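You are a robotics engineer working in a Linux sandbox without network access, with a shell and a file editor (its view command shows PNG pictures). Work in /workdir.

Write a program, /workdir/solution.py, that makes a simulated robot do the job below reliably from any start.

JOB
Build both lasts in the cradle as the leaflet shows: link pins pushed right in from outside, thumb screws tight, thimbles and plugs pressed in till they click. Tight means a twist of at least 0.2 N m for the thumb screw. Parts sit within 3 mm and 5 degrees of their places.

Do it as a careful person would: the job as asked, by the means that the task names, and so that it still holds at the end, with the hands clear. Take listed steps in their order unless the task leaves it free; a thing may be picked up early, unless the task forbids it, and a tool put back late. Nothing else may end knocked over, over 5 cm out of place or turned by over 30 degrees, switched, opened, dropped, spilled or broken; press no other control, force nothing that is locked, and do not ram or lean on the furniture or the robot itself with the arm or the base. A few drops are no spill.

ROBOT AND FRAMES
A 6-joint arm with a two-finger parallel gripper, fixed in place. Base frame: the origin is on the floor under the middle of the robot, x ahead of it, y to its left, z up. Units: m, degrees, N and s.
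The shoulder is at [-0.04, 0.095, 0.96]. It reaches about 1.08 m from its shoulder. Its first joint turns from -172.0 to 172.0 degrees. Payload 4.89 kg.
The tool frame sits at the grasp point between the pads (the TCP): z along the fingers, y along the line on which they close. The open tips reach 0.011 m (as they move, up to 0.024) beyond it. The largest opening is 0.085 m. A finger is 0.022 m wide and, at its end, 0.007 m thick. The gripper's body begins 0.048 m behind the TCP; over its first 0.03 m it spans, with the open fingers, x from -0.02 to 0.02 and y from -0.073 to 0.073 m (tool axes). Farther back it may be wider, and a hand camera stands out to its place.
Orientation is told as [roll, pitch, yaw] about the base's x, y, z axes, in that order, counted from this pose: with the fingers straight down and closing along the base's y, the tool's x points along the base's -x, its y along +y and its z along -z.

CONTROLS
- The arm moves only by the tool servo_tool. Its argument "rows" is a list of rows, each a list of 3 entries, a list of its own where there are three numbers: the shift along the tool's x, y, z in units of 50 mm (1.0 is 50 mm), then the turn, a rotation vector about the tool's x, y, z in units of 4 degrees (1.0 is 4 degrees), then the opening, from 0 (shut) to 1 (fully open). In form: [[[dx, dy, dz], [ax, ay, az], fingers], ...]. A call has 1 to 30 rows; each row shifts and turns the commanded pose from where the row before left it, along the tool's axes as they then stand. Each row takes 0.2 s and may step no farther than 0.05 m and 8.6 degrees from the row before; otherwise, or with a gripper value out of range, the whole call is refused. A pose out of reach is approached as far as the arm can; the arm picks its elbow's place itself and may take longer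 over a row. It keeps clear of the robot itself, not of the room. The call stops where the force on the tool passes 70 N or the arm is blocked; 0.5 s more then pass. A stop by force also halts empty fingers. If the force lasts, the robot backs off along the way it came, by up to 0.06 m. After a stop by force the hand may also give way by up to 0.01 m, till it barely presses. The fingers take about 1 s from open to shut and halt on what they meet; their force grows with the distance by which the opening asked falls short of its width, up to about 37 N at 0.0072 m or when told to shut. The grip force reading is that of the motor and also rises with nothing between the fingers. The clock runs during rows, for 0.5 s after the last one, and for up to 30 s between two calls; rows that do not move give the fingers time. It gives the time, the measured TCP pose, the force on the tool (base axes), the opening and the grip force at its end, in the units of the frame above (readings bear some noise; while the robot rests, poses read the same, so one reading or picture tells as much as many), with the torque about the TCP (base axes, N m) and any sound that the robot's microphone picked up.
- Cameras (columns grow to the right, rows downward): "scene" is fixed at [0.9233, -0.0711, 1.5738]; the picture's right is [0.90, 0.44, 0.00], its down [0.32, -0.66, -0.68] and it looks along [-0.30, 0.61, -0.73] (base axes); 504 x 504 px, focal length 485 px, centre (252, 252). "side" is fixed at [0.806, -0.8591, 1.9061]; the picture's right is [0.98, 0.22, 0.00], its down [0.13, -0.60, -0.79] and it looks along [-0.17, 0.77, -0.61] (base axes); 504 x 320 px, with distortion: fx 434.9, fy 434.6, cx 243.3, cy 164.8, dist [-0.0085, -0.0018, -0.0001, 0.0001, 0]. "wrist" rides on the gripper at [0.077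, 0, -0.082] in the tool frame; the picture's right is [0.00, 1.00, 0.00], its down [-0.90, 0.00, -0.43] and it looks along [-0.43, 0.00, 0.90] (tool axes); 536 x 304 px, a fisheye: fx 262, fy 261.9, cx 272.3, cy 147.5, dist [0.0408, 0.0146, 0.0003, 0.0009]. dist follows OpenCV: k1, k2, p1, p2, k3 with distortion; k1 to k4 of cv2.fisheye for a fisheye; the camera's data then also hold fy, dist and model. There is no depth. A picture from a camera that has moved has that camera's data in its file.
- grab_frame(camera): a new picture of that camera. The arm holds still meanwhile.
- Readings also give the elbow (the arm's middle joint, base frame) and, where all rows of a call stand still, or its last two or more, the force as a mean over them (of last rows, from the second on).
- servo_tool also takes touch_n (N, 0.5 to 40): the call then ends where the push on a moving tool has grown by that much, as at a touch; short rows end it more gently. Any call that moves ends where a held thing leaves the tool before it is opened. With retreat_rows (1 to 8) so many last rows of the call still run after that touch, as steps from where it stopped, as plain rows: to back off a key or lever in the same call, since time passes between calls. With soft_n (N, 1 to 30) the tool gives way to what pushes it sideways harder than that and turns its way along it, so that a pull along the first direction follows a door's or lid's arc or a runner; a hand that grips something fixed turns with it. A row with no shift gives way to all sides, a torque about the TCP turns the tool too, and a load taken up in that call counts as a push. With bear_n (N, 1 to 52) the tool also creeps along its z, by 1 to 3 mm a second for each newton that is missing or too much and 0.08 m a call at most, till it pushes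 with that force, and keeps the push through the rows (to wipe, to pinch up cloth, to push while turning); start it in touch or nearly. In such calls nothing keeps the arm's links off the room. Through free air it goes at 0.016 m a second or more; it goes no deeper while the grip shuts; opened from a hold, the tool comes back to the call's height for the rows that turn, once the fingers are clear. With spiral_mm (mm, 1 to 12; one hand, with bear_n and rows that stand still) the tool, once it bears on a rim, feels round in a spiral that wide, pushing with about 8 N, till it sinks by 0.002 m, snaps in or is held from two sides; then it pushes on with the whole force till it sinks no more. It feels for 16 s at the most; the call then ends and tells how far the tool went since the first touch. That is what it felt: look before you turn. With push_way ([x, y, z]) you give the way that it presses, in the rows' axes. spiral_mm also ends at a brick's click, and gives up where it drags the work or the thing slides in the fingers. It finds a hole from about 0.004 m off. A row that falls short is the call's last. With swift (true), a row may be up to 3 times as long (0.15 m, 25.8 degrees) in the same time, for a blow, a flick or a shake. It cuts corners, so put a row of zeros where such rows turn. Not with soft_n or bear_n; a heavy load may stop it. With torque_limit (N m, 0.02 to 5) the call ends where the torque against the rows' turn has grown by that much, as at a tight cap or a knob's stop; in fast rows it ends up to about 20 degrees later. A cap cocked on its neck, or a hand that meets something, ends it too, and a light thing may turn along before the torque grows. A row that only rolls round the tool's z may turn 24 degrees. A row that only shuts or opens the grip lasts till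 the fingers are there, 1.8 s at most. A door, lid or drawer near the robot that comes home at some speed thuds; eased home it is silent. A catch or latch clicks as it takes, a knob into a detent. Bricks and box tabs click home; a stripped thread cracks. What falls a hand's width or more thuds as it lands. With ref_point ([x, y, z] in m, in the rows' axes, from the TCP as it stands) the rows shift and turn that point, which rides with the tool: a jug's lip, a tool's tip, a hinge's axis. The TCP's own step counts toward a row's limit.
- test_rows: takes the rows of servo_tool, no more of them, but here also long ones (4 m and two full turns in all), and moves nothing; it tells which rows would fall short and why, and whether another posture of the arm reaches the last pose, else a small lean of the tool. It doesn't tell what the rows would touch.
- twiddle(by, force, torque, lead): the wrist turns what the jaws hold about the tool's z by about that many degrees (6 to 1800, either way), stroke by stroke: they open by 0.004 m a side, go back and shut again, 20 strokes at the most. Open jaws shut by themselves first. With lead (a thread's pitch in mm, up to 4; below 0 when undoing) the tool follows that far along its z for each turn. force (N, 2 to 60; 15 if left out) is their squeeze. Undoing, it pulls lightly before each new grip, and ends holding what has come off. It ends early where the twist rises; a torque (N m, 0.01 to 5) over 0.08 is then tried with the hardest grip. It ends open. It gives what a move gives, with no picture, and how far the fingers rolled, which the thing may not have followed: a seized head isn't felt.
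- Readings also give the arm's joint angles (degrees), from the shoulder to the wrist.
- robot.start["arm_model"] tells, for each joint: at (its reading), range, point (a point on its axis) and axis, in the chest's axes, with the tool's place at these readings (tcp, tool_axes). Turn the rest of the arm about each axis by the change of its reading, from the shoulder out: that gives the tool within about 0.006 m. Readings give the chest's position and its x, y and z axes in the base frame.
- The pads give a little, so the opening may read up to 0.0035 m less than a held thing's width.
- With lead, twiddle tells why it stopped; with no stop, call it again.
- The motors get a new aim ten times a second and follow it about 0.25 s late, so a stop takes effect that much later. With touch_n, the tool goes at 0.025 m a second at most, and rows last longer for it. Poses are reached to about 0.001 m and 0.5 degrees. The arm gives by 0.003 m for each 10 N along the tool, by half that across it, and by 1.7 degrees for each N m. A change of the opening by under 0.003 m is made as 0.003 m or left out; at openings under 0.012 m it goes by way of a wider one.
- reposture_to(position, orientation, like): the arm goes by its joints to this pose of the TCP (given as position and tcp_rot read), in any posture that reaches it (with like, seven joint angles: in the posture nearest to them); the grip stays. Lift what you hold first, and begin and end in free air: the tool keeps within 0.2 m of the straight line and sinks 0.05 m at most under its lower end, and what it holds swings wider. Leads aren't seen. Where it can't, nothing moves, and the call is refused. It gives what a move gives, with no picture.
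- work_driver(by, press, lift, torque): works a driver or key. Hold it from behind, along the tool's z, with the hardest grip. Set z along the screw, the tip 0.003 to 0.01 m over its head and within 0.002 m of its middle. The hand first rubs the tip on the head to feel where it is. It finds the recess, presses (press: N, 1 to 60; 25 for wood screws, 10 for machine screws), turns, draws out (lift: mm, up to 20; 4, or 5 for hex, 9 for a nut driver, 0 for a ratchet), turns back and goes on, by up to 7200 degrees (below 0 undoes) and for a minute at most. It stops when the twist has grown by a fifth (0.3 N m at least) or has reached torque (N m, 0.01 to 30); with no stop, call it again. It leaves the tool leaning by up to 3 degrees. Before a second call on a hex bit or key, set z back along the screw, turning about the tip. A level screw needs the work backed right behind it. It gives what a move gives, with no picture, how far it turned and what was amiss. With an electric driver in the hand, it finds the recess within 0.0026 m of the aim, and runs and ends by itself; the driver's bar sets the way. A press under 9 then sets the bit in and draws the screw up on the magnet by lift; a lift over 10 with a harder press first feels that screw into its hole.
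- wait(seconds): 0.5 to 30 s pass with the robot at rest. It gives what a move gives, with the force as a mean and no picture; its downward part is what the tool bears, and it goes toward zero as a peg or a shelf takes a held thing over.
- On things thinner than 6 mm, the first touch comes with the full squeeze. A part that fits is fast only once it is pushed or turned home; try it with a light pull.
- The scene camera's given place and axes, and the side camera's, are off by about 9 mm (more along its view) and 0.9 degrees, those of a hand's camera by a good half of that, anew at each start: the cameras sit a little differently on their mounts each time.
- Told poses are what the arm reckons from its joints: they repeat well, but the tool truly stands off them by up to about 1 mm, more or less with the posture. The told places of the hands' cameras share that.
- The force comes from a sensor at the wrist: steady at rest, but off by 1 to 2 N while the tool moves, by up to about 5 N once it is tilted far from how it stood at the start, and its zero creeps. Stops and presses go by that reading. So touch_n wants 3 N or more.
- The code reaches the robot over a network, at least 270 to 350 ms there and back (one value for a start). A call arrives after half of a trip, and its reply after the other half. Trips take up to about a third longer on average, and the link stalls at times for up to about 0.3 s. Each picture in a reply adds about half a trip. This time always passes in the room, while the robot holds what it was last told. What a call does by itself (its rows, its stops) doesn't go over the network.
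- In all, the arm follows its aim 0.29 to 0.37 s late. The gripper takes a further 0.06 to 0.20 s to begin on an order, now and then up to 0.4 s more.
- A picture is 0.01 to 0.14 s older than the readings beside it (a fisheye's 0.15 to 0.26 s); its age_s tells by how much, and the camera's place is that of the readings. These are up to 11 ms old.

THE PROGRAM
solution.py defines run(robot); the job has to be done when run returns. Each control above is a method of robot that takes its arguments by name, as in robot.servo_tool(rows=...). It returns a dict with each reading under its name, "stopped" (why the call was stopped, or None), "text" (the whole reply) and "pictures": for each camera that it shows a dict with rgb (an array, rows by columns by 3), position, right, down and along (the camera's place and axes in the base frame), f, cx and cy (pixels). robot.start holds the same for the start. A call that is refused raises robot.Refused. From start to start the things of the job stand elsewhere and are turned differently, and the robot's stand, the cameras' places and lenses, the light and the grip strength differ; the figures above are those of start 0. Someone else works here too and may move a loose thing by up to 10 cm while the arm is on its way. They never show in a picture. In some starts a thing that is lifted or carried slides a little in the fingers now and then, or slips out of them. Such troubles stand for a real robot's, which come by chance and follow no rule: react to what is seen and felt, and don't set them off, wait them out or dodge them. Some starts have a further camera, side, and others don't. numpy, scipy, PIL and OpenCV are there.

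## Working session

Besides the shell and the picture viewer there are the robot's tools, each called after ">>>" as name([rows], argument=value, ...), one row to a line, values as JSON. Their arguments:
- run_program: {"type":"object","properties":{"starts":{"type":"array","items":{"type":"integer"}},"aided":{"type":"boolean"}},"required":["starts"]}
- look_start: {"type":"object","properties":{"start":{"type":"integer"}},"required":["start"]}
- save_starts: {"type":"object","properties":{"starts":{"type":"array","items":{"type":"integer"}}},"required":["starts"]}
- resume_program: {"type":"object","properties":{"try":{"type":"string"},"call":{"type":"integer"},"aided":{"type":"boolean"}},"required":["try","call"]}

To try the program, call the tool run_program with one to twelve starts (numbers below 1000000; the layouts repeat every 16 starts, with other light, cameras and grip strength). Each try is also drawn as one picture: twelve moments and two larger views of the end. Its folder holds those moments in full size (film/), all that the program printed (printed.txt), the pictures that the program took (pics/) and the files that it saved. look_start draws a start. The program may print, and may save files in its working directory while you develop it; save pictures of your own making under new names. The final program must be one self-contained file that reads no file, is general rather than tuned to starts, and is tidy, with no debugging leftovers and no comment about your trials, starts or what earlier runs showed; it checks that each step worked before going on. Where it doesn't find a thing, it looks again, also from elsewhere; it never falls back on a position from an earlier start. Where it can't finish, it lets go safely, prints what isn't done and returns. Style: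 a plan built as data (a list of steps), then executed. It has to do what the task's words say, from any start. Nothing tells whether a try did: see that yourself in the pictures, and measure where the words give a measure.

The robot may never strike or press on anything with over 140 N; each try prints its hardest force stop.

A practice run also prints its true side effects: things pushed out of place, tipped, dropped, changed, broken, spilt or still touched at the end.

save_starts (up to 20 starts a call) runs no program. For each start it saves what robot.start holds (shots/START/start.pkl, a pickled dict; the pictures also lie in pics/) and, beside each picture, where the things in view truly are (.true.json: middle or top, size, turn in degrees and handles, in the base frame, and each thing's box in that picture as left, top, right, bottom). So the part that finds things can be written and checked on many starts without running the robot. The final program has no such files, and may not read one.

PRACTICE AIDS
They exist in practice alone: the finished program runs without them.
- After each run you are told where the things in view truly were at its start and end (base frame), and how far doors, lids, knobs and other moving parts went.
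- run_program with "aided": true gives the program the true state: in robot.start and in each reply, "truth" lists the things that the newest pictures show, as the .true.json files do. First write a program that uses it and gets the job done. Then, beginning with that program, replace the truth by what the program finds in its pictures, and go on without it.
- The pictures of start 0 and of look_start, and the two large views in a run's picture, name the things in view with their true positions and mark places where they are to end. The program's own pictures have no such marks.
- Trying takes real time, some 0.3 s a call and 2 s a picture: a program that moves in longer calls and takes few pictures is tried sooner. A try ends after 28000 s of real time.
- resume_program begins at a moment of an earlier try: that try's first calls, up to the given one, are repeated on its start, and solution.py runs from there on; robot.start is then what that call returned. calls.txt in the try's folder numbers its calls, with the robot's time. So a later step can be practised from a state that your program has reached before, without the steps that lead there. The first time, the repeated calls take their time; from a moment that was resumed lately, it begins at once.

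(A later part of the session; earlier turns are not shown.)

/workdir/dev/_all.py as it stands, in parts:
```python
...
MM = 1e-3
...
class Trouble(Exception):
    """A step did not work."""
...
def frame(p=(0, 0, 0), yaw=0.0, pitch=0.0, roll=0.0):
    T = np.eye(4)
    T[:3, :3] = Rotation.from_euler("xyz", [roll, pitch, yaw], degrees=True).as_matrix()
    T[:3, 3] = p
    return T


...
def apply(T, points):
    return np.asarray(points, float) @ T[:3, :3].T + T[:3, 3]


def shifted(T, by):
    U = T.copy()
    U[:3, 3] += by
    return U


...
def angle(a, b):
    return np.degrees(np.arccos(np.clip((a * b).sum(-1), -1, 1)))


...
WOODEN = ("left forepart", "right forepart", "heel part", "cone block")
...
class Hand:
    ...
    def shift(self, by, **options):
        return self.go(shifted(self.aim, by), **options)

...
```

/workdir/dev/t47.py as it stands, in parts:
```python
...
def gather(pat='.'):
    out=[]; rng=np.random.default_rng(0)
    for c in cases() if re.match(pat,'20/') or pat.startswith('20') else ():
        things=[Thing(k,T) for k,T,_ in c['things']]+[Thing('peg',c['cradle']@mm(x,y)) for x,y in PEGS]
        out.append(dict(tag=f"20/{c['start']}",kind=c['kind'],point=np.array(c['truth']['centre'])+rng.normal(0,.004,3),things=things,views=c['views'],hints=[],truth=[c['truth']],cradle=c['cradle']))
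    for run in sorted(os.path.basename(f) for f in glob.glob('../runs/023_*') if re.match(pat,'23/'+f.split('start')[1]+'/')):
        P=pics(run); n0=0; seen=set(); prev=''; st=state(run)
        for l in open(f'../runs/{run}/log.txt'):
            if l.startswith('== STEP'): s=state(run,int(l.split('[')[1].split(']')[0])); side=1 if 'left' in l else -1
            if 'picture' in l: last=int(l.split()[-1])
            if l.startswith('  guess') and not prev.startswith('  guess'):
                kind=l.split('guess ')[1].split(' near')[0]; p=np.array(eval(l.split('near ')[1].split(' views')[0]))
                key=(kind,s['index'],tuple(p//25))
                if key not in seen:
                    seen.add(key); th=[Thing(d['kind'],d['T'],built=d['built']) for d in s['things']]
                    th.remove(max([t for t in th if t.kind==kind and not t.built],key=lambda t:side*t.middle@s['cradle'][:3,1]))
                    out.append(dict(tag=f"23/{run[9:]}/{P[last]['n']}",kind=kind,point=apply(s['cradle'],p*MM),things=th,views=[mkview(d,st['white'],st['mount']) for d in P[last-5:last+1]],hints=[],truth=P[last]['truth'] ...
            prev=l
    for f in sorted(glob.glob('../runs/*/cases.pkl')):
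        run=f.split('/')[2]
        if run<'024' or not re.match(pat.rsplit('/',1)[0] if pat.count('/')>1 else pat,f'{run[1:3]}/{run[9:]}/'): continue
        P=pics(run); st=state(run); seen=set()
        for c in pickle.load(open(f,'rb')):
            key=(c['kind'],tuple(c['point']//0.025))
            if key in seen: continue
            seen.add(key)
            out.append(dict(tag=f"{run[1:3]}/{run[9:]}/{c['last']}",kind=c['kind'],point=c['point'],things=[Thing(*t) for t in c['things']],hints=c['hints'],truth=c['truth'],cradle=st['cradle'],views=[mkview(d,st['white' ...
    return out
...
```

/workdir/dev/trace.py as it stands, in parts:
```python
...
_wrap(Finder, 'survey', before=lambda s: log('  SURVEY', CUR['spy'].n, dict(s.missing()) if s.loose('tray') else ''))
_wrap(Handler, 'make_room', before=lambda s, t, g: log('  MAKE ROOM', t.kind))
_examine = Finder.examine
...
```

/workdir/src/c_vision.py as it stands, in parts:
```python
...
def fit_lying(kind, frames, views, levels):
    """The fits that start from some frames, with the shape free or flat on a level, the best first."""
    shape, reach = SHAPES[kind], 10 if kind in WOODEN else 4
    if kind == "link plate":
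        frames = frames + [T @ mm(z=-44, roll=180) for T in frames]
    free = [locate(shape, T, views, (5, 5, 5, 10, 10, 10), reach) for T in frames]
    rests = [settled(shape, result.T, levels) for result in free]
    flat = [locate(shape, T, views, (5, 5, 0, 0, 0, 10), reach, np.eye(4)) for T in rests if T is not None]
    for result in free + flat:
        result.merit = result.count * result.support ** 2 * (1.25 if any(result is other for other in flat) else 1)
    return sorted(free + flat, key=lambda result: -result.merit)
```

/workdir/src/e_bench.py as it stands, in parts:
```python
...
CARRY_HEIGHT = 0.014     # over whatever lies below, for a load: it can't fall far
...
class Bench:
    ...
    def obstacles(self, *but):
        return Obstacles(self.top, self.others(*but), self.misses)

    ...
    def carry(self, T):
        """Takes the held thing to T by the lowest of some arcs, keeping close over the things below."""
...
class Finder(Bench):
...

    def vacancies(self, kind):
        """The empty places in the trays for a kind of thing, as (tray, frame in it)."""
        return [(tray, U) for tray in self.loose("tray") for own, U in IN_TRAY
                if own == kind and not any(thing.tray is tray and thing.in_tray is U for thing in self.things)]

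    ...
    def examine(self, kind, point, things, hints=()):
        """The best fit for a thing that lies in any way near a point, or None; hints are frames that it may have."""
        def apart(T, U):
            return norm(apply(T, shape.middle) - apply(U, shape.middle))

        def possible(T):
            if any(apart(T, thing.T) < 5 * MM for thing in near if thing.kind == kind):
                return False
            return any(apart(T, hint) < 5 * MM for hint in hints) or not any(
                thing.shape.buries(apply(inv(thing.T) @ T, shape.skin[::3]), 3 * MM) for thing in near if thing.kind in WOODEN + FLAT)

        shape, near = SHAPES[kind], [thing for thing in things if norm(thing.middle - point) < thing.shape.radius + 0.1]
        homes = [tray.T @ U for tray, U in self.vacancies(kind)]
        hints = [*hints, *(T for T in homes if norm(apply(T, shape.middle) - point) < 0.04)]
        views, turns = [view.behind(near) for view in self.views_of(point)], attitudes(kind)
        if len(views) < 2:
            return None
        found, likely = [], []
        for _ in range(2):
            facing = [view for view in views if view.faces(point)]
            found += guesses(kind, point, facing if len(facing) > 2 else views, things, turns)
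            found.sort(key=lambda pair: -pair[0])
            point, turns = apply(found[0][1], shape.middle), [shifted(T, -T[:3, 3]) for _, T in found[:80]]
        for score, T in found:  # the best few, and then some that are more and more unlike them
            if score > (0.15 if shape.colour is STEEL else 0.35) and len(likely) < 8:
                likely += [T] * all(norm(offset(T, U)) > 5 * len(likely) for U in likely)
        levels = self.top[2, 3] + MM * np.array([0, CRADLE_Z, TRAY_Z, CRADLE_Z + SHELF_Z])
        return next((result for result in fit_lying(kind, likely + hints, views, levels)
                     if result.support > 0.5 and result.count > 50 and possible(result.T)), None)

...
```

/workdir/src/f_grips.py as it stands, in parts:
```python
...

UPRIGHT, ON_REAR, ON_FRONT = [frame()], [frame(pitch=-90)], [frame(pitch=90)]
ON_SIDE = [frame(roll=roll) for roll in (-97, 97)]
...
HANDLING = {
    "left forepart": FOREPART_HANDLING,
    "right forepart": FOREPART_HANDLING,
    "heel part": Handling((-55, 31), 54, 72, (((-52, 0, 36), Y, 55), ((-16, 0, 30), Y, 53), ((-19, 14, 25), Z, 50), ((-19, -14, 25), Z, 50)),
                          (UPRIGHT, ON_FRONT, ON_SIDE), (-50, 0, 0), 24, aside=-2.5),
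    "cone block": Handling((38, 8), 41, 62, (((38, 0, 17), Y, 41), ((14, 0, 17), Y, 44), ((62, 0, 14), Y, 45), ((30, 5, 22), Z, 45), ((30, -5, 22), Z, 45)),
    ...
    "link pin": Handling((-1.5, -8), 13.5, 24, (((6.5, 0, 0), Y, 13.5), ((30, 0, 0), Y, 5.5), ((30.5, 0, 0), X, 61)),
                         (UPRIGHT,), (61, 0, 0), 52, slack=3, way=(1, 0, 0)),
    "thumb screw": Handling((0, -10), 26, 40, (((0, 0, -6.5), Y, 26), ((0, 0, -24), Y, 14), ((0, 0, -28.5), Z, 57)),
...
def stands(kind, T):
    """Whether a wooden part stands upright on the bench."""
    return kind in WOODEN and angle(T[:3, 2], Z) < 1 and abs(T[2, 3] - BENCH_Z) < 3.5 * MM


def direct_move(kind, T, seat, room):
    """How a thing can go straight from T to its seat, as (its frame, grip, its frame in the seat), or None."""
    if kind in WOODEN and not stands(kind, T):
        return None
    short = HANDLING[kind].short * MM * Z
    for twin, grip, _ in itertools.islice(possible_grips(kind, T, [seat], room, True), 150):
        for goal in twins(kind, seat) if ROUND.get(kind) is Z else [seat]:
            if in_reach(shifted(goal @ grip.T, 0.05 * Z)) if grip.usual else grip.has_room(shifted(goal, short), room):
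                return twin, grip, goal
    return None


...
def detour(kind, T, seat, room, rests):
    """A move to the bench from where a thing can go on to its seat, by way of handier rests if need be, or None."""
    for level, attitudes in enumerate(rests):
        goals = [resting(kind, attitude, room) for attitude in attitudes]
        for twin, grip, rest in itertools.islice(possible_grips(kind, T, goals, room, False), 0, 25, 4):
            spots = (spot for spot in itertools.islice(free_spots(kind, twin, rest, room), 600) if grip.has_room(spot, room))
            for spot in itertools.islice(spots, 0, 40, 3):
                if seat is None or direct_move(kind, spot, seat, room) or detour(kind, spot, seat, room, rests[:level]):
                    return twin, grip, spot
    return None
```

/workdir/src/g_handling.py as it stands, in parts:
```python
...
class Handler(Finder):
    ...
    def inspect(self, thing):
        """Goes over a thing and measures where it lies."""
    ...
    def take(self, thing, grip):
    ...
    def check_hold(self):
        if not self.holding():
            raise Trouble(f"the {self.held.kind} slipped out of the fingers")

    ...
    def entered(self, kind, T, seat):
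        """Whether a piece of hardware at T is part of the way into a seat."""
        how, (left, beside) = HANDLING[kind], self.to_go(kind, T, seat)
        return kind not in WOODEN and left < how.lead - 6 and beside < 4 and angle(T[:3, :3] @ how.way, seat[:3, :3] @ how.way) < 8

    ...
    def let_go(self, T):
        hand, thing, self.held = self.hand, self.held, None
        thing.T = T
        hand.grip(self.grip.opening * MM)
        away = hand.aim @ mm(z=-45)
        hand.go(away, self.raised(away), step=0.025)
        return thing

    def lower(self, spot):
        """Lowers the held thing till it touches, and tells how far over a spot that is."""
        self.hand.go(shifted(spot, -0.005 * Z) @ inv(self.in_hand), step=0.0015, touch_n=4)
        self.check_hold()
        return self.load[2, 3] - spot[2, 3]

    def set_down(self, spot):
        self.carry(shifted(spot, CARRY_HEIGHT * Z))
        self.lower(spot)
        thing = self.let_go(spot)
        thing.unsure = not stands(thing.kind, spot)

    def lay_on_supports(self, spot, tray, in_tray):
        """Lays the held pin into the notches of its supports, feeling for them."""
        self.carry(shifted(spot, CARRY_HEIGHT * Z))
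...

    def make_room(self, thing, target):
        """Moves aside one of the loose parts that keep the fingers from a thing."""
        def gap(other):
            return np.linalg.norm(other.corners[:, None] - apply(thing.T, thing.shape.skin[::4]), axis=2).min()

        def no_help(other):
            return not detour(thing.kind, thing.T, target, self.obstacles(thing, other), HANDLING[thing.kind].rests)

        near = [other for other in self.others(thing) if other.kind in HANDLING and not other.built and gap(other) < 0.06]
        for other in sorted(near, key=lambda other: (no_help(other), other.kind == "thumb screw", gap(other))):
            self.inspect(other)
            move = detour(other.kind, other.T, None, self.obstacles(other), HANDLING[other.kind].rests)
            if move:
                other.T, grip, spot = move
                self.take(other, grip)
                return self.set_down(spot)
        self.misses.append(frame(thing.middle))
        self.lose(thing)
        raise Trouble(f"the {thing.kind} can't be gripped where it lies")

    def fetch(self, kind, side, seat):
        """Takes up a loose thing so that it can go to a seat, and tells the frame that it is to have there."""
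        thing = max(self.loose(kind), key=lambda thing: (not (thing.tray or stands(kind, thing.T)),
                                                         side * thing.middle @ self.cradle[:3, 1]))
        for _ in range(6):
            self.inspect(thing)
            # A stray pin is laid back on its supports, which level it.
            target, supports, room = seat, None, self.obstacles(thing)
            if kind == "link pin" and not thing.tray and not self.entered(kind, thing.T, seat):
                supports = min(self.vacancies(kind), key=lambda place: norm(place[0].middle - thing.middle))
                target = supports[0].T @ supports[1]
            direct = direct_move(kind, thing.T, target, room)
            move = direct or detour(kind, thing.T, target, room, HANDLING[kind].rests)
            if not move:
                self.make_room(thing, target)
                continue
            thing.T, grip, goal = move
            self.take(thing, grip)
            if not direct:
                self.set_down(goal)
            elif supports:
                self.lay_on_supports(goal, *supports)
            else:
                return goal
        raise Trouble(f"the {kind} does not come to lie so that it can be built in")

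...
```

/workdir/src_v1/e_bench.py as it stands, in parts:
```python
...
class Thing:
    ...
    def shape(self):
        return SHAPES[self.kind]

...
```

```bash
cd /workdir/src; python - <<'EOF'
def sub(f,a,b,n=1):
    s=open(f).read(); assert s.count(a)>=1,(f,a); assert n!=1 or s.count(a)==1,(f,a,s.count(a)); open(f,'w').write(s.replace(a,b))
s=open('g_handling.py').read()
a=s.index('    def lower(self'); b=s.index('    def make_room')
s=s[:a]+'''    def set_down(self, spot):
        self.carry(shifted(spot, CARRY_HEIGHT * Z))
        self.hand.shift(-(CARRY_HEIGHT + 0.005) * Z, step=0.0015, touch_n=4)
        self.check_hold()
        thing = self.let_go(spot)
        thing.unsure = not stands(thing.kind, spot)

'''+s[b:]
a=s.index('        for _ in range(6):\n            self.inspect(thing)'); b=s.index('        raise Trouble(f"the {kind} does not come to lie')
s=s[:a]+'''        for _ in range(6):
            self.inspect(thing)
            room = self.obstacles(thing)
            ready = thing.tray or self.entered(kind, thing.T, seat) or well_placed(kind, thing.T)
            direct = ready and direct_move(kind, thing.T, seat, room)
            move = direct or detour(kind, thing.T, seat, room, HANDLING[kind].rests)
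            if not move:
                self.make_room(thing, seat)
                continue
            thing.T, grip, goal = move
            self.take(thing, grip)
            if direct:
                return goal
            self.set_down(goal)
'''+s[b:]
s=s.replace('def make_room(self, thing, target)','def make_room(self, thing, seat)').replace('thing.T, target, self.obstacles(thing, other)','thing.T, seat, self.obstacles(thing, other)')
s=s.replace('''                self.take(other, grip)
                return''','''                self.take(other, grip)
                thing.unsure = not (thing.tray or stands(thing.kind, thing.T))  # it may have leant on the other
                return''')
open('g_handling.py','w').write(s)
sub('f_grips.py','''def direct_move(kind, T, seat, room):
    """How a thing can go straight from T to its seat, as (its frame, grip, its frame in the seat), or None."""
    if kind in WOODEN and not stands(kind, T):
        return None
''','''def well_placed(kind, T):
    """Whether a thing lies so that its tilt is known well enough to build it in from there."""
    if kind == "link pin":
        return abs(angle(T[:3, 0], Z) - 90 - PIN_SLOPE) < 0.7
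    return kind not in WOODEN or stands(kind, T)


def direct_move(kind, T, seat, room):
    """How a thing can go straight from T to its seat, as (its frame, grip, its frame in the seat), or None."""
''')
sub('f_grips.py','''                if seat is None or direct_move(kind, spot, seat, room) or detour(kind, spot, seat, room, rests[:level]):
''','''                if (seat is None or well_placed(kind, spot) and direct_move(kind, spot, seat, room)
                        or detour(kind, spot, seat, room, rests[:level])):
''')
sub('f_grips.py','''(UPRIGHT,), (61, 0, 0), 52''','''([frame(pitch=PIN_SLOPE)],), (61, 0, 0), 52''')
sub('f_grips.py','''UPRIGHT, ON_REAR, ON_FRONT =''','''PIN_SLOPE = 5.06  # of a pin that lies on its head and its tip
UPRIGHT, ON_REAR, ON_FRONT =''')
sub('c_vision.py','''    for result in free + flat:
        result.merit''','''    free = [result for result, T in zip(free, rests)
            if T is None or np.abs(apply(T, shape.corners) - apply(result.T, shape.corners))[:, 2].max() > 4.5 * MM]
    for result in free + flat:
        result.merit''')
sub('c_vision.py','''with the shape free or flat on a level, the best first."""''','''the best first. A shape that nearly lies on a level is laid on it."""''')
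sub('e_bench.py','''    def vacancies(self, kind):
        """The empty places in the trays for a kind of thing, as (tray, frame in it)."""
        return [(tray, U) for tray''','''    def vacancies(self, kind):
        """The empty places in the trays for a kind of thing."""
        return [tray.T @ U for tray''')
sub('e_bench.py','''        homes = [tray.T @ U for tray, U in self.vacancies(kind)]
        hints = [*hints, *(T for T in homes if''','''        hints = [*hints, *(T for T in self.vacancies(kind) if''')
EOF
cd ../dev; sed -i "s/before=lambda s, t, g: log('  MAKE/before=lambda s, t, g: log('  MAKE/" trace.py
cat > runall.sh <<'EOF'
(timeout 1100 sh -c 'for p in 24/5/ 24/8/ 26/8/ 26/11/ 27/11/; do python t47.py "$0" $p; done' "$1" > /tmp/p1.txt 2>&1 &) ; timeout 1100 sh -c 'for p in 24/6/ 24/10/ 24/11/ 26/10/; do python t47.py "$0" $p; done' "$1" > /tmp/p2.txt 2>&1
EOF
sed -i "s/pat.rsplit('\/',1)\[0\] if pat.count('\/')>1 else pat/'\/'.join(pat.split('\/')[:2])/" t47.py; ls ../runs/027_start11; bash runall.sh "link pin,link plate,thumb screw,plug,thimble,cone block,heel part,left forepart,right forepart"; sleep 10; grep -hv " no .*e=-" /tmp/p1.txt /tmp/p2.txt
```

```text
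calls.txt
cases.pkl
film
film.png
log.txt
pics
pics.pkl
printed.txt
solution.py
state_290.pkl
24/5/96 epart [50, -145, 21] g=1.46/6 OK s=0.99 n=1303  e=[-0.1, -0.5, 0.7]
24/5/152  part [-75, 130, 17] g=1.26/6 OK s=0.95 n=1162  e=[0.6, 0.1, 0.8]
24/5/219  part [-105, -80, 17] g=1.35/6 OK s=0.93 n=1288  e=[0.2, 0.8, 1.0]
24/5/285 plate [-75, 110, 12] g=0.47/5 OK s=0.77 n=292 flat e=[-0.1, 0.4, 0.9]
24/5/359 k pin [-60, 240, 3] g=0.45/6 OK s=0.66 n=218 flat e=[0.4, 0.6, 1.2]
24/5/385 k pin [-45, 210, 3] g=0.45/6 OK s=0.67 n=222 flat e=[0.8, 0.2, 1.2]
24/5/462 k pin [-5, -195, 3] g=0.42/6 OK s=0.60 n=198 flat e=[0.4, -0.5, 1.2]
24/5/475 k pin [5, -225, 3] g=0.44/6 OK s=0.55 n=182 flat e=[-0.2, 0.9, 1.2]
24/5/563 k pin [-45, 200, 3] g=0.47/6 OK s=0.67 n=221 flat e=[0.1, -0.0, 1.2]
24/5/576 k pin [-45, 235, 3] g=0.44/6 OK s=0.67 n=218 flat e=[0.5, -0.0, 1.2]
24/5/848 imble [-80, -190, -1] g=0.73/6 OK s=0.94 n=254 flat e=-
24/5/871 imble [-80, -180, 10] g=0.80/6 OK s=1.00 n=221 flat e=-
24/8/73 epart [35, -135, 21] g=1.40/6 OK s=0.99 n=1258  e=[0.1, 0.4, 0.3]
24/8/128  part [-75, 60, 25] g=0.95/6 OK s=0.83 n=938 flat e=[0.4, 0.9, 0.9]
24/8/278 plate [-95, -265, 4] g=0.36/6 OK s=0.73 n=299 flat e=[0.5, -0.3, 0.4]
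24/8/291 plate [-60, -275, 4] g=0.37/6 OK s=0.76 n=319 flat e=[0.4, -0.2, 0.4]
24/8/359 k pin [-70, 345, 25] g=0.45/6 OK s=0.61 n=185 flat e=[-0.1, 0.1, 0.7]
24/8/398 k pin [20, 220, -1] g=0.45/6 OK s=0.58 n=186 flat e=[0.7, -0.3, 0.7]
24/8/459 k pin [-70, -245, 3] g=0.42/6 OK s=0.65 n=202 flat e=[-0.0, 0.2, 0.7]
24/8/472 k pin [-45, -225, 3] g=0.42/6 OK s=0.64 n=200 flat e=[0.3, 0.7, 0.7]
24/8/548 k pin [-115, 310, 25] g=0.50/6 OK s=0.60 n=199 flat e=[0.6, 0.8, 0.7]
24/8/574 k pin [-135, 335, 3] g=0.30/6 no s=0.53 n=88  e=[-7.7, -0.7, -12.2]
26/8/103  part [-110, -130, 17] g=1.29/6 OK s=0.98 n=1120  e=[0.6, 1.2, 0.1]
26/8/196 plate [40, 5, 12] g=0.15/6
26/8/209 plate [-10, 140, 4] g=0.44/6 OK s=0.74 n=306 flat e=[-0.1, 0.5, 0.5]
26/8/328 k pin [20, 470, 3] g=0.51/5 OK s=0.58 n=141  e=[-5.7, 1.6, 9.7]
26/11/165 plate [-10, 175, 4] g=0.44/6 OK s=0.76 n=379  e=[-0.4, -2.0, 0.2]
24/6/105  part [-75, 60, 25] g=0.95/6 OK s=0.85 n=1009 flat e=[0.4, 0.3, 0.6]
24/6/220 plate [-125, -155, 4] g=0.52/6 OK s=0.74 n=376  e=[0.3, 0.9, -0.4]
24/6/233 plate [-160, -165, 4] g=0.54/6 OK s=0.76 n=386  e=[0.1, 0.7, -0.5]
24/6/258 plate [-140, -200, 14] g=0.47/6 OK s=0.81 n=331 flat e=[0.1, -0.0, 0.1]
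24/6/308 k pin [-45, 210, 3] g=0.45/6 OK s=0.65 n=213 flat e=[0.8, -0.9, 0.4]
24/6/321 k pin [-30, 180, 3] g=0.46/6 OK s=0.67 n=221 flat e=[1.0, -0.4, 0.4]
24/6/410 k pin [-105, -280, 3] g=0.36/6 OK s=0.85 n=292  e=[0.2, -0.3, -0.7]
24/6/474 k pin [-65, 200, 3] g=0.46/6 OK s=0.67 n=221 flat e=[1.0, -0.3, 0.4]
24/6/487 k pin [-55, 170, 3] g=0.47/6 OK s=0.68 n=220 flat e=[1.4, -0.1, 0.4]
24/6/563 k pin [-100, -245, 3] g=0.43/6 OK s=0.68 n=223 flat e=[0.7, 0.8, 0.4]
24/6/589 k pin [-70, -235, 3] g=0.45/6 OK s=0.60 n=197 flat e=[1.1, 1.3, 0.4]
24/6/654 block [35, 150, 14] g=1.42/6 OK s=0.99 n=844  e=[0.1, 0.7, -0.3]
24/6/822 screw [15, -140, 3] g=0.91/6 OK s=0.70 n=252 flat e=[0.9, -0.7, -2.1]
24/6/906 plug [150, 325, -3] g=1.20/5 OK s=0.86 n=166 flat e=[0.6, -0.2, 0.0]
24/6/929 plug [80, 320, 4] g=1.10/5 OK s=0.84 n=157 flat e=[0.7, 0.2, 0.0]
24/6/1028 imble [-65, 110, 7] g=0.45/5 OK s=0.75 n=167 flat e=[0.4, -0.7, 1.0]
24/6/1051 imble [-60, 200, 6] g=0.84/6 OK s=0.95 n=262 flat e=[0.5, -0.0, -0.0]
24/6/1100 imble [-70, -280, -1] g=0.67/6 OK s=0.94 n=228  e=-
24/6/1149 imble [-105, -175, -1] g=0.83/6 OK s=0.96 n=256 flat e=-
24/10/128  part [-70, -135, 17] g=1.29/6 OK s=0.96 n=1115  e=[-0.1, -0.0, -1.1]
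24/10/198 plate [-35, 145, 4] g=0.38/6 OK s=0.83 n=328 flat e=[-0.7, 0.3, -0.6]
24/10/314 k pin [-130, 310, 3] g=0.48/6 OK s=0.60 n=199 flat e=[0.4, 0.6, -0.3]
24/10/327 k pin [-100, 300, 25] g=0.49/6 OK s=0.65 n=217 flat e=[0.5, 0.3, -0.3]
24/10/340 k pin [-155, 330, 25] g=0.47/6 OK s=0.69 n=225 flat e=[0.0, -0.8, -0.3]
24/11/107  part [-75, 55, 25] g=0.97/6 OK s=0.87 n=930 flat e=[0.2, -1.2, 0.3]
24/11/241 plate [-25, 20, 12] g=0.26/6 OK s=0.76 n=317  e=[-1.0, -2.5, -0.9]
24/11/265 plate [40, 200, -5] g=0.46/5 OK s=0.77 n=333 flat e=[-0.2, -3.0, -0.2]
24/11/288 plate [60, 240, 14] g=0.42/5 OK s=0.76 n=266 flat e=[-0.3, -2.1, -0.2]
24/11/358 k pin [-60, -195, 3] g=0.45/6 OK s=0.71 n=217 flat e=[-1.5, -1.1, 0.1]
24/11/371 k pin [-70, -225, 3] g=0.46/6 OK s=0.72 n=224 flat e=[-1.6, -1.6, 0.1]
24/11/461 k pin [-175, 220, 25] g=0.31/6 OK s=0.63 n=181  e=[0.6, -1.7, -0.9]
26/10/135 plate [-100, 265, 4] g=0.36/6 OK s=0.79 n=283 flat e=[-0.8, -0.4, -0.5]
26/10/255 k pin [-85, 230, 3] g=0.43/6 OK s=0.57 n=178 flat e=[0.6, -0.4, -0.2]
26/10/320 k pin [-45, -69, 35] g=0.30/4 no s=0.69 n=107  e=[-8.9, 9.8, 1.8]
26/10/333 k pin [-50, -145, 3] g=0.35/6 OK s=0.62 n=190  e=[-0.8, 1.1, -0.7]
26/10/356 k pin [-20, -220, -1] g=0.45/6 OK s=0.73 n=224 flat e=[-0.5, 1.2, -0.2]
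26/10/451 screw [-10, 195, 3] g=1.15/6 OK s=0.87 n=275 flat e=[-0.5, -0.0, -0.1]
26/10/543 plug [79, -56, 40] g=1.36/6 OK s=0.99 n=103  e=-
26/10/569 plug [100, -95, 5] g=0.33/6
26/10/582 plug [105, -20, 5] g=0.32/6
```

```bash
cd /workdir && ls && cat build.sh && wc -l src/*.py && ls dev && cat dev/cfg.py 2>/dev/null || cat cfg.py
```

```text
__pycache__
build.sh
dev
lg.sh
pics
rl.sh
runs
shots
solution.py
src
src_v1
start0
#!/bin/bash
# build.sh [dev files...]
cd /workdir
cat src/[a-z]_*.py > solution.py
for f in "$@"; do cat dev/$f >> solution.py; done
python -m py_compile solution.py && wc -l solution.py
   98 src/a_geometry.py
  258 src/b_shapes.py
  431 src/c_vision.py
  156 src/d_hand.py
  293 src/e_bench.py
  175 src/f_grips.py
  207 src/g_handling.py
  157 src/h_job.py
   53 src/i_run.py
 1828 total
_all.py
arm0.py
arm1.py
cal0.py
cal6.py
calb0.py
calb6.py
carve.pkl
carve.py
cfg.py
cradles.pkl
cu.py
drop.py
ex1.py
ex10.py
ex2.py
ex3.py
ex4.py
ex5.py
ex6.py
ex7.py
ex8.py
ex9.py
fallback_025.py
fit0.py
fitshape.py
geo.py
he0.npy
he6.npy
lab.py
lib.py
probes.py
rect.py
runall.sh
sh.py
shape0.py
shape_cone.pkl
shape_fore.pkl
shape_heel.pkl
slides.py
spy.py
survey0.pkl
survey6.pkl
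t1.py
t10.py
t11.py
t12.py
t13.py
t14.py
t14b.py
t15.py
t16.py
t17.py
t2.py
t20.py
t21.py
t22.py
t3.py
t30.py
t31.py
t4.py
t40.py
t41.py
t42.py
t43.py
t44.py
t45.py
t46.py
t47.py
t5.py
t50.py
t51.py
t52.py
t6.py
t7.py
t8.py
t9.py
tr.py
trace.py
view.py
x1.py
x2.py
RESUME=('026_start11',263); STOP=9
def BEFORE(b):
    b.hand.aim=b.hand.pose; b.hand.asked=b.hand.opening
    t=min(b.loose('link pin'),key=lambda t:norm(np.array(_c(t.middle))-(-154,274,26))); b.lose(t); b.lost_at=apply(b.cradle,np.array([-99,220,51])*MM)
    b.recover()
```

```bash
cd /workdir && cat src/a_geometry.py src/b_shapes.py
```

```text
"""Builds a pair of shoe lasts in their cradle, in the order of the leaflet.

The things are found by fitting their known shapes to the hand camera's pictures.
Lengths are in metres, angles in degrees; the tables of shapes are in millimetres.
"""
import contextlib
import copy
import functools
import itertools
import math
import re
from collections import Counter
from dataclasses import dataclass

import cv2
import numpy as np
from scipy.spatial import ConvexHull
from scipy.spatial.transform import Rotation

MM = 1e-3
BENCH_Z = 0.74
X, Y, Z = np.eye(3)
FINGERS_DOWN = np.diag([-1.0, 1.0, -1.0, 1.0])


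class Trouble(Exception):
    """A step did not work."""


# ---------------------------------------------------------------- frames

def frame(p=(0, 0, 0), yaw=0.0, pitch=0.0, roll=0.0):
    T = np.eye(4)
    T[:3, :3] = Rotation.from_euler("xyz", [roll, pitch, yaw], degrees=True).as_matrix()
    T[:3, 3] = p
    return T


def mm(x=0.0, y=0.0, z=0.0, **turns):
    return frame((x * MM, y * MM, z * MM), **turns)


def nudge(v):
    """The frame of a shift in mm and a rotation vector in degrees."""
    T = np.eye(4)
    T[:3, :3] = cv2.Rodrigues(np.radians(np.asarray(v[3:6], float)))[0]
    T[:3, 3] = np.asarray(v[:3]) * MM
    return T


def spin(turn):
    """The frame of a rotation vector in degrees."""
    return nudge(np.r_[0, 0, 0, turn])


def offset(A, B):
    """Where B stands in A: the shift in mm and the rotation vector in degrees."""
    D = inv(A) @ B
    return np.r_[D[:3, 3] / MM, Rotation.from_matrix(D[:3, :3]).as_rotvec(degrees=True)]


def inv(T):
    U = np.eye(4)
    U[:3, :3] = T[:3, :3].T
    U[:3, 3] = -T[:3, :3].T @ T[:3, 3]
    return U


def apply(T, points):
    return np.asarray(points, float) @ T[:3, :3].T + T[:3, 3]


def shifted(T, by):
    U = T.copy()
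    U[:3, 3] += by
    return U


def heading(T):
    return math.degrees(math.atan2(T[1, 0], T[0, 0]))


def angle(a, b):
    return np.degrees(np.arccos(np.clip((a * b).sum(-1), -1, 1)))


def unit(v):
    return v / (np.linalg.norm(v, axis=-1, keepdims=True) + 1e-12)


def wrap(turn):
    return (turn + 180.0) % 360.0 - 180.0


def norm(v):
    return float(np.linalg.norm(v))


# ---------------------------------------------------------------- shapes

# A last's frame lies on the sole, in the joint between heel part and forepart, x towards the toe.
# Each row is a cross-section: x, its middle's y, its height, and its half widths at LEVELS of that height.
LEVELS = np.array([0, 0.12, 0.3, 0.5, 0.7, 0.88, 1.0])
RIGHT_FOREPART = [
    (0, 0, 50, 21.5, 24.4, 25.1, 25.0, 24.0, 22.5, 21.1),
    (12, 0, 50, 23.3, 25.9, 26.5, 26.2, 25.0, 23.6, 22.3),
    (28, 0, 50, 26.8, 29.2, 30.0, 29.4, 27.7, 26.3, 24.2),
    (45, 0.4, 50, 31.9, 34.8, 35.5, 34.6, 32.6, 29.2, 26.3),
    (57, 0.7, 50, 36.0, 39.1, 39.4, 38.0, 34.5, 30.3, 27.0),
    (66, 1.0, 50, 37.6, 40.4, 40.6, 38.9, 35.0, 29.1, 24.2),
    (66.2, 1.0, 56.9, 37.6, 40.6, 40.5, 38.0, 32.3, 24.1, 13.3),
    (80, 1.7, 50.8, 37.4, 40.0, 39.8, 37.7, 31.6, 22.1, 12.2),
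    (95, 2.5, 45.4, 36.4, 38.6, 38.4, 36.3, 30.3, 20.3, 11.9),
    (110, 3.5, 40.9, 31.6, 34.3, 34.6, 33.0, 28.0, 19.5, 11.9),
    (124, 4.6, 34.8, 24.8, 28.1, 28.6, 28.0, 25.0, 19.7, 13.3),
    (136, 5.6, 32.3, 14.8, 18.8, 21.3, 21.1, 18.8, 14.2, 6.8),
    (144, 6.4, 26.5, 5.1, 8.0, 12.4, 13.6, 12.7, 9.9, 4.2),
    (148.8, 7.0, 20.4, 0.3, 0.6, 3.1, 4.8, 4.2, 3.7, 2.0)]
HEEL_PART = [
    (-93.5, 0, 63.8, 0.5, 5.2, 7.6, 7.5, 6.2, 4.8, 1.0),
    (-92, 0, 73.2, 1.4, 10.7, 11.1, 9.5, 7.7, 6.6, 5.2),
    (-86, 0, 90, 16.6, 18.6, 18.4, 16.2, 12.9, 10.4, 9.1),
    (-78, 0, 95, 20.0, 23.5, 23.3, 20.6, 16.2, 12.6, 10.9),
    (-68, 0, 95, 23.4, 26.7, 26.4, 23.7, 18.5, 15.1, 12.9),
    (-55, 0, 95, 24.0, 27.7, 27.5, 24.5, 19.5, 15.4, 13.4),
    (-40, 0, 95, 24.3, 28.2, 27.8, 25.0, 19.6, 15.4, 13.4),
    (-39.8, 0, 50, 24.3, 27.0, 28.4, 28.0, 26.8, 25.7, 23.9),
    (-26, 0, 50, 23.6, 26.2, 27.6, 26.9, 26.1, 24.8, 23.6),
    (-12, 0, 50, 22.4, 24.7, 26.0, 26.0, 24.8, 23.3, 22.3),
    (0, 0, 50, 21.5, 23.7, 25.3, 25.1, 24.0, 22.4, 21.2)]
CONE_BLOCK = [
    (0, 0, 45, 23.8, 22.7, 20.4, 18.3, 16.3, 14.5, 13.3),
    (15, 0, 45, 23.2, 21.7, 19.7, 18.0, 16.0, 14.9, 12.9),
    (30, 0, 44.2, 21.7, 20.5, 19.0, 17.5, 16.3, 14.3, 12.5),
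    (42, 0, 43.2, 21.2, 20.5, 19.6, 18.2, 16.2, 13.8, 12.2),
    (54, 0, 38.3, 22.5, 22.0, 20.8, 18.3, 16.0, 13.9, 12.2),
    (66, 0, 31.0, 23.9, 23.3, 21.1, 19.0, 16.8, 14.3, 11.1),
    (76, 0, 25.4, 25.0, 24.0, 22.3, 20.2, 17.5, 13.8, 9.6),
    (76.2, 0, 16.5, 25.1, 24.2, 23.0, 21.8, 20.6, 18.4, 17.0),
    (88, 0, 15.7, 26.6, 26.0, 24.3, 21.8, 19.4, 17.3, 14.7),
    (97, 0, 11.8, 26.5, 25.5, 23.5, 21.5, 18.1, 14.6, 12.3),
    (105.5, 0, 7.3, 23.8, 23.3, 20.9, 18.4, 15.8, 12.5, 10.1)]

# A colour is a weighting of white-balanced red, green and blue, and the least share of the
# brightest of the three that it has on the thing.
GREEN = (-0.8, 1.0, -0.2), 0.17
WOOD = (1.0, -0.2, -0.8), 0.17
YELLOW = (0.3, 0.35, -1.0), 0.12
DARK = (-0.5, -0.3, -0.2), None
HOLE = (0.0, -1.0, 0.0), None
STEEL = None, None  # mirrors what is round it, so any edge may be its own


class Shape:
    """A closed mesh through rings of corners, with the rims of its dark holes and slots."""

    def __init__(self, rings, colour, marks=()):
        rings = np.asarray(rings, float) * MM
        count, m = rings.shape[:2]
        self.colour, self.corners, self.ring = colour, rings.reshape(-1, 3), m
        faces = []
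        for i in range(count - 1):
            for k in range(m):
                a, b = i * m + k, i * m + (k + 1) % m
                c, d = b + m, a + m
                faces += [(a, b, c), (a, c, d)] if k < m // 2 else [(a, b, d), (b, c, d)]
        last = (count - 1) * m
        for k in range(1, m - 1):
            faces += [(0, k + 1, k), (last, last + k, last + k + 1)]
        self.faces = np.array(faces)
        sides = {}
        for f, face in enumerate(faces):
            for k in range(3):
                sides.setdefault(tuple(sorted((face[k], face[k - 1]))), []).extend((f, face[k - 2]))
        self.edges = np.array([ends + tuple(beside) for ends, beside in sides.items()])
        self.base = self.corners[self.faces[:, 0]]
        self.side1, self.side2 = (self.corners[self.faces[:, k]] - self.base for k in (1, 2))
        self.normals = np.cross(self.side1, self.side2)
        self.marks = [np.vstack(column) for column in zip(*marks)]
        self.middle = (self.corners.min(0) + self.corners.max(0)) / 2
        self.radius = np.linalg.norm(self.corners - self.middle, axis=1).max()
        self.skin = self._skin()

    def _skin(self, gap=5 * MM):
        """Points all over the surface."""
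        points = []
        for a, u, v in zip(self.base, self.side1, self.side2):
            n = math.ceil(max(norm(u), norm(v)) / gap)
            i, j = np.nonzero(np.add.outer(np.arange(n + 1), np.arange(n + 1)) <= n)
            points.append(a + np.outer(i, u) / n + np.outer(j, v) / n)
        points = np.vstack(points)
        return points[np.unique(np.round(points / (0.8 * gap)), axis=0, return_index=True)[1]]

    def hit(self, eye, rays):
        """The multiple of each ray at which it first meets the shape."""
        s = eye - self.base
        det = -(rays @ self.normals.T)
        det[np.abs(det) < 1e-15] = 1e-15
        u, v = rays @ np.cross(self.side2, s).T / det, rays @ np.cross(s, self.side1).T / det
        t = (s * self.normals).sum(1) / det
        return np.where((u >= 0) & (v >= 0) & (u + v <= 1) & (t > 0), t, np.inf).min(1)

    def buries(self, points, depth):
        """Whether one of the points lies deeper than that inside the shape."""
        eyes = self.middle + np.vstack([np.eye(3), -np.eye(3)])
        return np.all([self.hit(eye, points - eye) < 1 - depth for eye in eyes], 0).any()

    def outline(self, eye):
        """Points of the outline seen from eye, with the way along it and the way out of it."""
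        if self.colour is None:
            return np.zeros((3, 0, 3))
        front = ((eye - self.base) * self.normals).sum(1) > 0
        edges = self.edges[front[self.edges[:, 2]] != front[self.edges[:, 4]]]
        along = self.corners[edges[:, 1]] - self.corners[edges[:, 0]]
        lengths = np.linalg.norm(along, axis=1)
        counts = np.floor(lengths / (0.015 * norm(eye - self.middle)) + 0.7).astype(int)
        share = np.concatenate([np.zeros(0)] + [(np.arange(n) + 0.5) / n for n in counts if n])
        edges, along = np.repeat(edges, counts, 0), np.repeat(along, counts, 0)
        points = self.corners[edges[:, 0]] + share[:, None] * along
        out = unit(np.cross(along, points - eye))
        out *= -np.sign(((self.corners[edges[:, 3]] - points) * out).sum(1))[:, None]
        free = np.isinf(self.hit(eye, points + 0.4 * MM * out - eye))
        return points[free], unit(along[free]), out[free]

    def rims(self, eye):
        """Like outline, for the rims of the holes and slots that face eye."""
        if not self.marks:
            return np.zeros((3, 0, 3))
        points, along, out, facing = self.marks
        seen = ((unit(eye - points) * facing).sum(1) > 0.45) & (self.hit(eye, points - eye) > 0.96)
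        return points[seen], along[seen], out[seen]


def loft(sections, mirror=1):
    rings = []
    for x, middle, height, *half in sections:
        y = mirror * middle + np.r_[half, -np.array(half[::-1])]
        rings.append(np.c_[np.full(len(y), x), y, height * np.r_[LEVELS, LEVELS[::-1]]])
    return rings


def turned(profile, sides=20):
    """Rings about z for a list of (z, radius)."""
    a = np.arange(sides) * 2 * np.pi / sides
    return [np.c_[r * np.cos(a), r * np.sin(a), np.full(sides, z)] for z, r in profile]


def slab(length, width, low, high, corner, bevel=0.1):
    rings = []
    for z, less in ((low, 0), (high - bevel, 0), (high, bevel)):
        a, b = length / 2 - less, width / 2 - less
        half = [(a, corner - b), (a, b - corner), (a - corner, b), (corner - a, b)]
        rings.append([(x, y, z) for x, y in half + [(-x, -y) for x, y in half]])
    return rings


def hole(middle, radius, facing=Z):
    a = np.linspace(0, 2 * np.pi, max(12, int(4 * radius)), endpoint=False)
    out = np.outer(np.cos(a), X) + np.outer(np.sin(a), np.cross(facing, X))
    return (np.array(middle) + radius * out) * MM, np.cross(facing, out), out, np.tile(facing, (len(a), 1))


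def slot(end):
    """The rims of the link plate's slot, from the joint to its end."""
    way = np.sign(end)
    points = [(x, y, 50) for y in (3.5, -3.5) for x in np.linspace(4 * way, end - 3 * way, 8)]
    points += [(end, y, 50) for y in (-1, 0, 1)]
    out = np.array([Y] * 8 + [-Y] * 8 + [way * X] * 3)
    return np.array(points) * MM, np.cross(Z, out), out, np.tile(Z, (len(out), 1))


def pad(side):
    """The end of a finger, with the rims of its black face."""
    points = [(x, 0, 0) for x in np.linspace(-9, 9, 10)] + [(-11, 0, z) for z in np.linspace(-24, -2, 12)]
    out = np.array([Z] * 10 + [-X] * 12)
    rims = np.array(points) * MM, np.cross(Y, out), out, np.tile(unit(X - Z), (len(out), 1))
    return Shape([[(x, side * y, z) for x, y in ((11, 0), (11, 7), (-11, 7), (-11, 0))] for z in (-38, 0)], None, [rims])


LEFT, RIGHT = 1, -1
PIN_X, PIN_Z, SCREW_X, PLUG_X, PLUG_Y, THIMBLE_X = 17.5, 35.0, 45.7, 104.6, -3.1, -60.8
CONE_X, CONE_HOLE_X, SHELF_Z, CRADLE_Z, TRAY_Z = -39.5, 85.2, 50.0, 8.0, 22.0
JOINT_X, LAST_Y, THREAD_PITCH = -27.5, 60.0, 1.25


def forepart(side):
    return Shape(loft(RIGHT_FOREPART, -side), GREEN, [
        slot(29.3), hole((SCREW_X, 0, 50), 4.0), hole((PLUG_X, PLUG_Y * side, 39), 4.1),
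        hole((PIN_X, 25.8, PIN_Z), 3.4, Y), hole((PIN_X, -25.8, PIN_Z), 3.4, -Y)])


SHAPES = {
    "cradle": Shape(slab(290, 250, -CRADLE_Z, 0, 2, 1.3), DARK),
    "tray": Shape(slab(150, 150, 0, TRAY_Z, 2), WOOD),
    "left forepart": forepart(LEFT),
    "right forepart": forepart(RIGHT),
    "heel part": Shape(loft(HEEL_PART), GREEN, [
        slot(-29.3), hole((THIMBLE_X, 0, 95), 7.2),
        hole((-PIN_X, 24.4, PIN_Z), 3.4, Y), hole((-PIN_X, -24.4, PIN_Z), 3.4, -Y)]),
    "cone block": Shape(loft(CONE_BLOCK), GREEN, [hole((CONE_HOLE_X, 0, 15.9), 4.4)]),
    # The frame of a piece of hardware lies in the middle of its top, or of its head's end.
    "link plate": Shape(apply(frame((0, 0, -22), roll=90), slab(58, 44, -3, 3, 1.8)), STEEL,
                        [hole((x, y, -31), 3.0, Y * np.sign(y)) for x in (-PIN_X, PIN_X) for y in (-3, 3)]),
    "link pin": Shape(apply(frame(pitch=-90), turned([(-61, 2.2), (-60, 2.75), (-13.1, 2.75), (-13, 6.3), (-12, 7), (-1, 7), (0, 6.3)])), STEEL),
    "thumb screw": Shape(turned([(-57, 3.5), (-56, 4), (-35.1, 4), (-35, 7), (-13.1, 7), (-13, 13), (-0.7, 13), (0, 12.4)]), YELLOW),
    "thimble": Shape(turned([(-36, 6.8), (-6.1, 6.8), (-6, 10.5), (0, 10.5)]), STEEL),
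    "plug": Shape(turned([(-22, 4), (-12.1, 4), (-12, 8), (-1, 8), (0, 7)]), YELLOW),
    # The fittings of the cradle and the trays.
    "peg": Shape(turned([(0, 4), (16, 4), (20, 2)], 8), STEEL),
    "pin support": Shape(slab(6, 16, TRAY_Z, 36, 0.5), WOOD),
    "tray slot": Shape(slab(59, 7, TRAY_Z - 1, TRAY_Z, 0.5), DARK),
    "tray hole": Shape(turned([(TRAY_Z - 1, 7), (TRAY_Z, 7)], 10), DARK),
}

WOODEN = ("left forepart", "right forepart", "heel part", "cone block")
ROUND = {"link pin": X, "thumb screw": Z, "thimble": Z, "plug": Z}
FLAT = ("cradle", "tray")
OPEN_PADS = [(pad(side), mm(0, 42.6 * side, 11)) for side in (1, -1)]

PEGS = [(-93, 28), (-93, -28), (-93, 93), (-93, -93), (-61, 27.5), (-61, -27.5), (-61, 93.3), (-61, -93.3),
        (12.6, 21), (12.6, -21), (12.6, 99.2), (12.6, -99.2), (83, 16.6), (83, -16.6), (82.6, 96.8), (82.6, -96.8),
        (-128, 56.4), (-127.6, -64)]

# What each tray holds, and where.
IN_TRAY = [("link plate", mm(-30.3, -49, 54)), ("link pin", mm(-67.3, 1.5, 33.8)),
           ("link pin", mm(-67.3, 47.6, 33.8)), ("thumb screw", mm(45, 45, 62.3)),
           ("thimble", mm(45, -2, 42)), ("plug", mm(45, -47, 34))]
TRAY_FITTINGS = ([("tray slot", mm(-30.3, -49))] + [("tray hole", mm(45, y)) for y in (45, -2, -47)]
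                 + [("pin support", mm(x, y)) for x in (-48.5, -22) for y in (1.5, 47.6)])

PARTS = Counter(WOODEN + ("heel part", "cone block") + 2 * tuple(kind for kind, _ in IN_TRAY))


@dataclass(eq=False)
class Thing:
    kind: str
    T: np.ndarray
    tray: "Thing" = None
    in_tray: np.ndarray = None
    unsure: bool = False  # set down in an unusual way and not seen since
    built: bool = False
    side: int = 0

    @property
    def shape(self):
        return SHAPES[self.kind]

    @property
    def middle(self):
        return apply(self.T, self.shape.middle)

    @property
    def corners(self):
        return apply(self.T, self.shape.corners)
```

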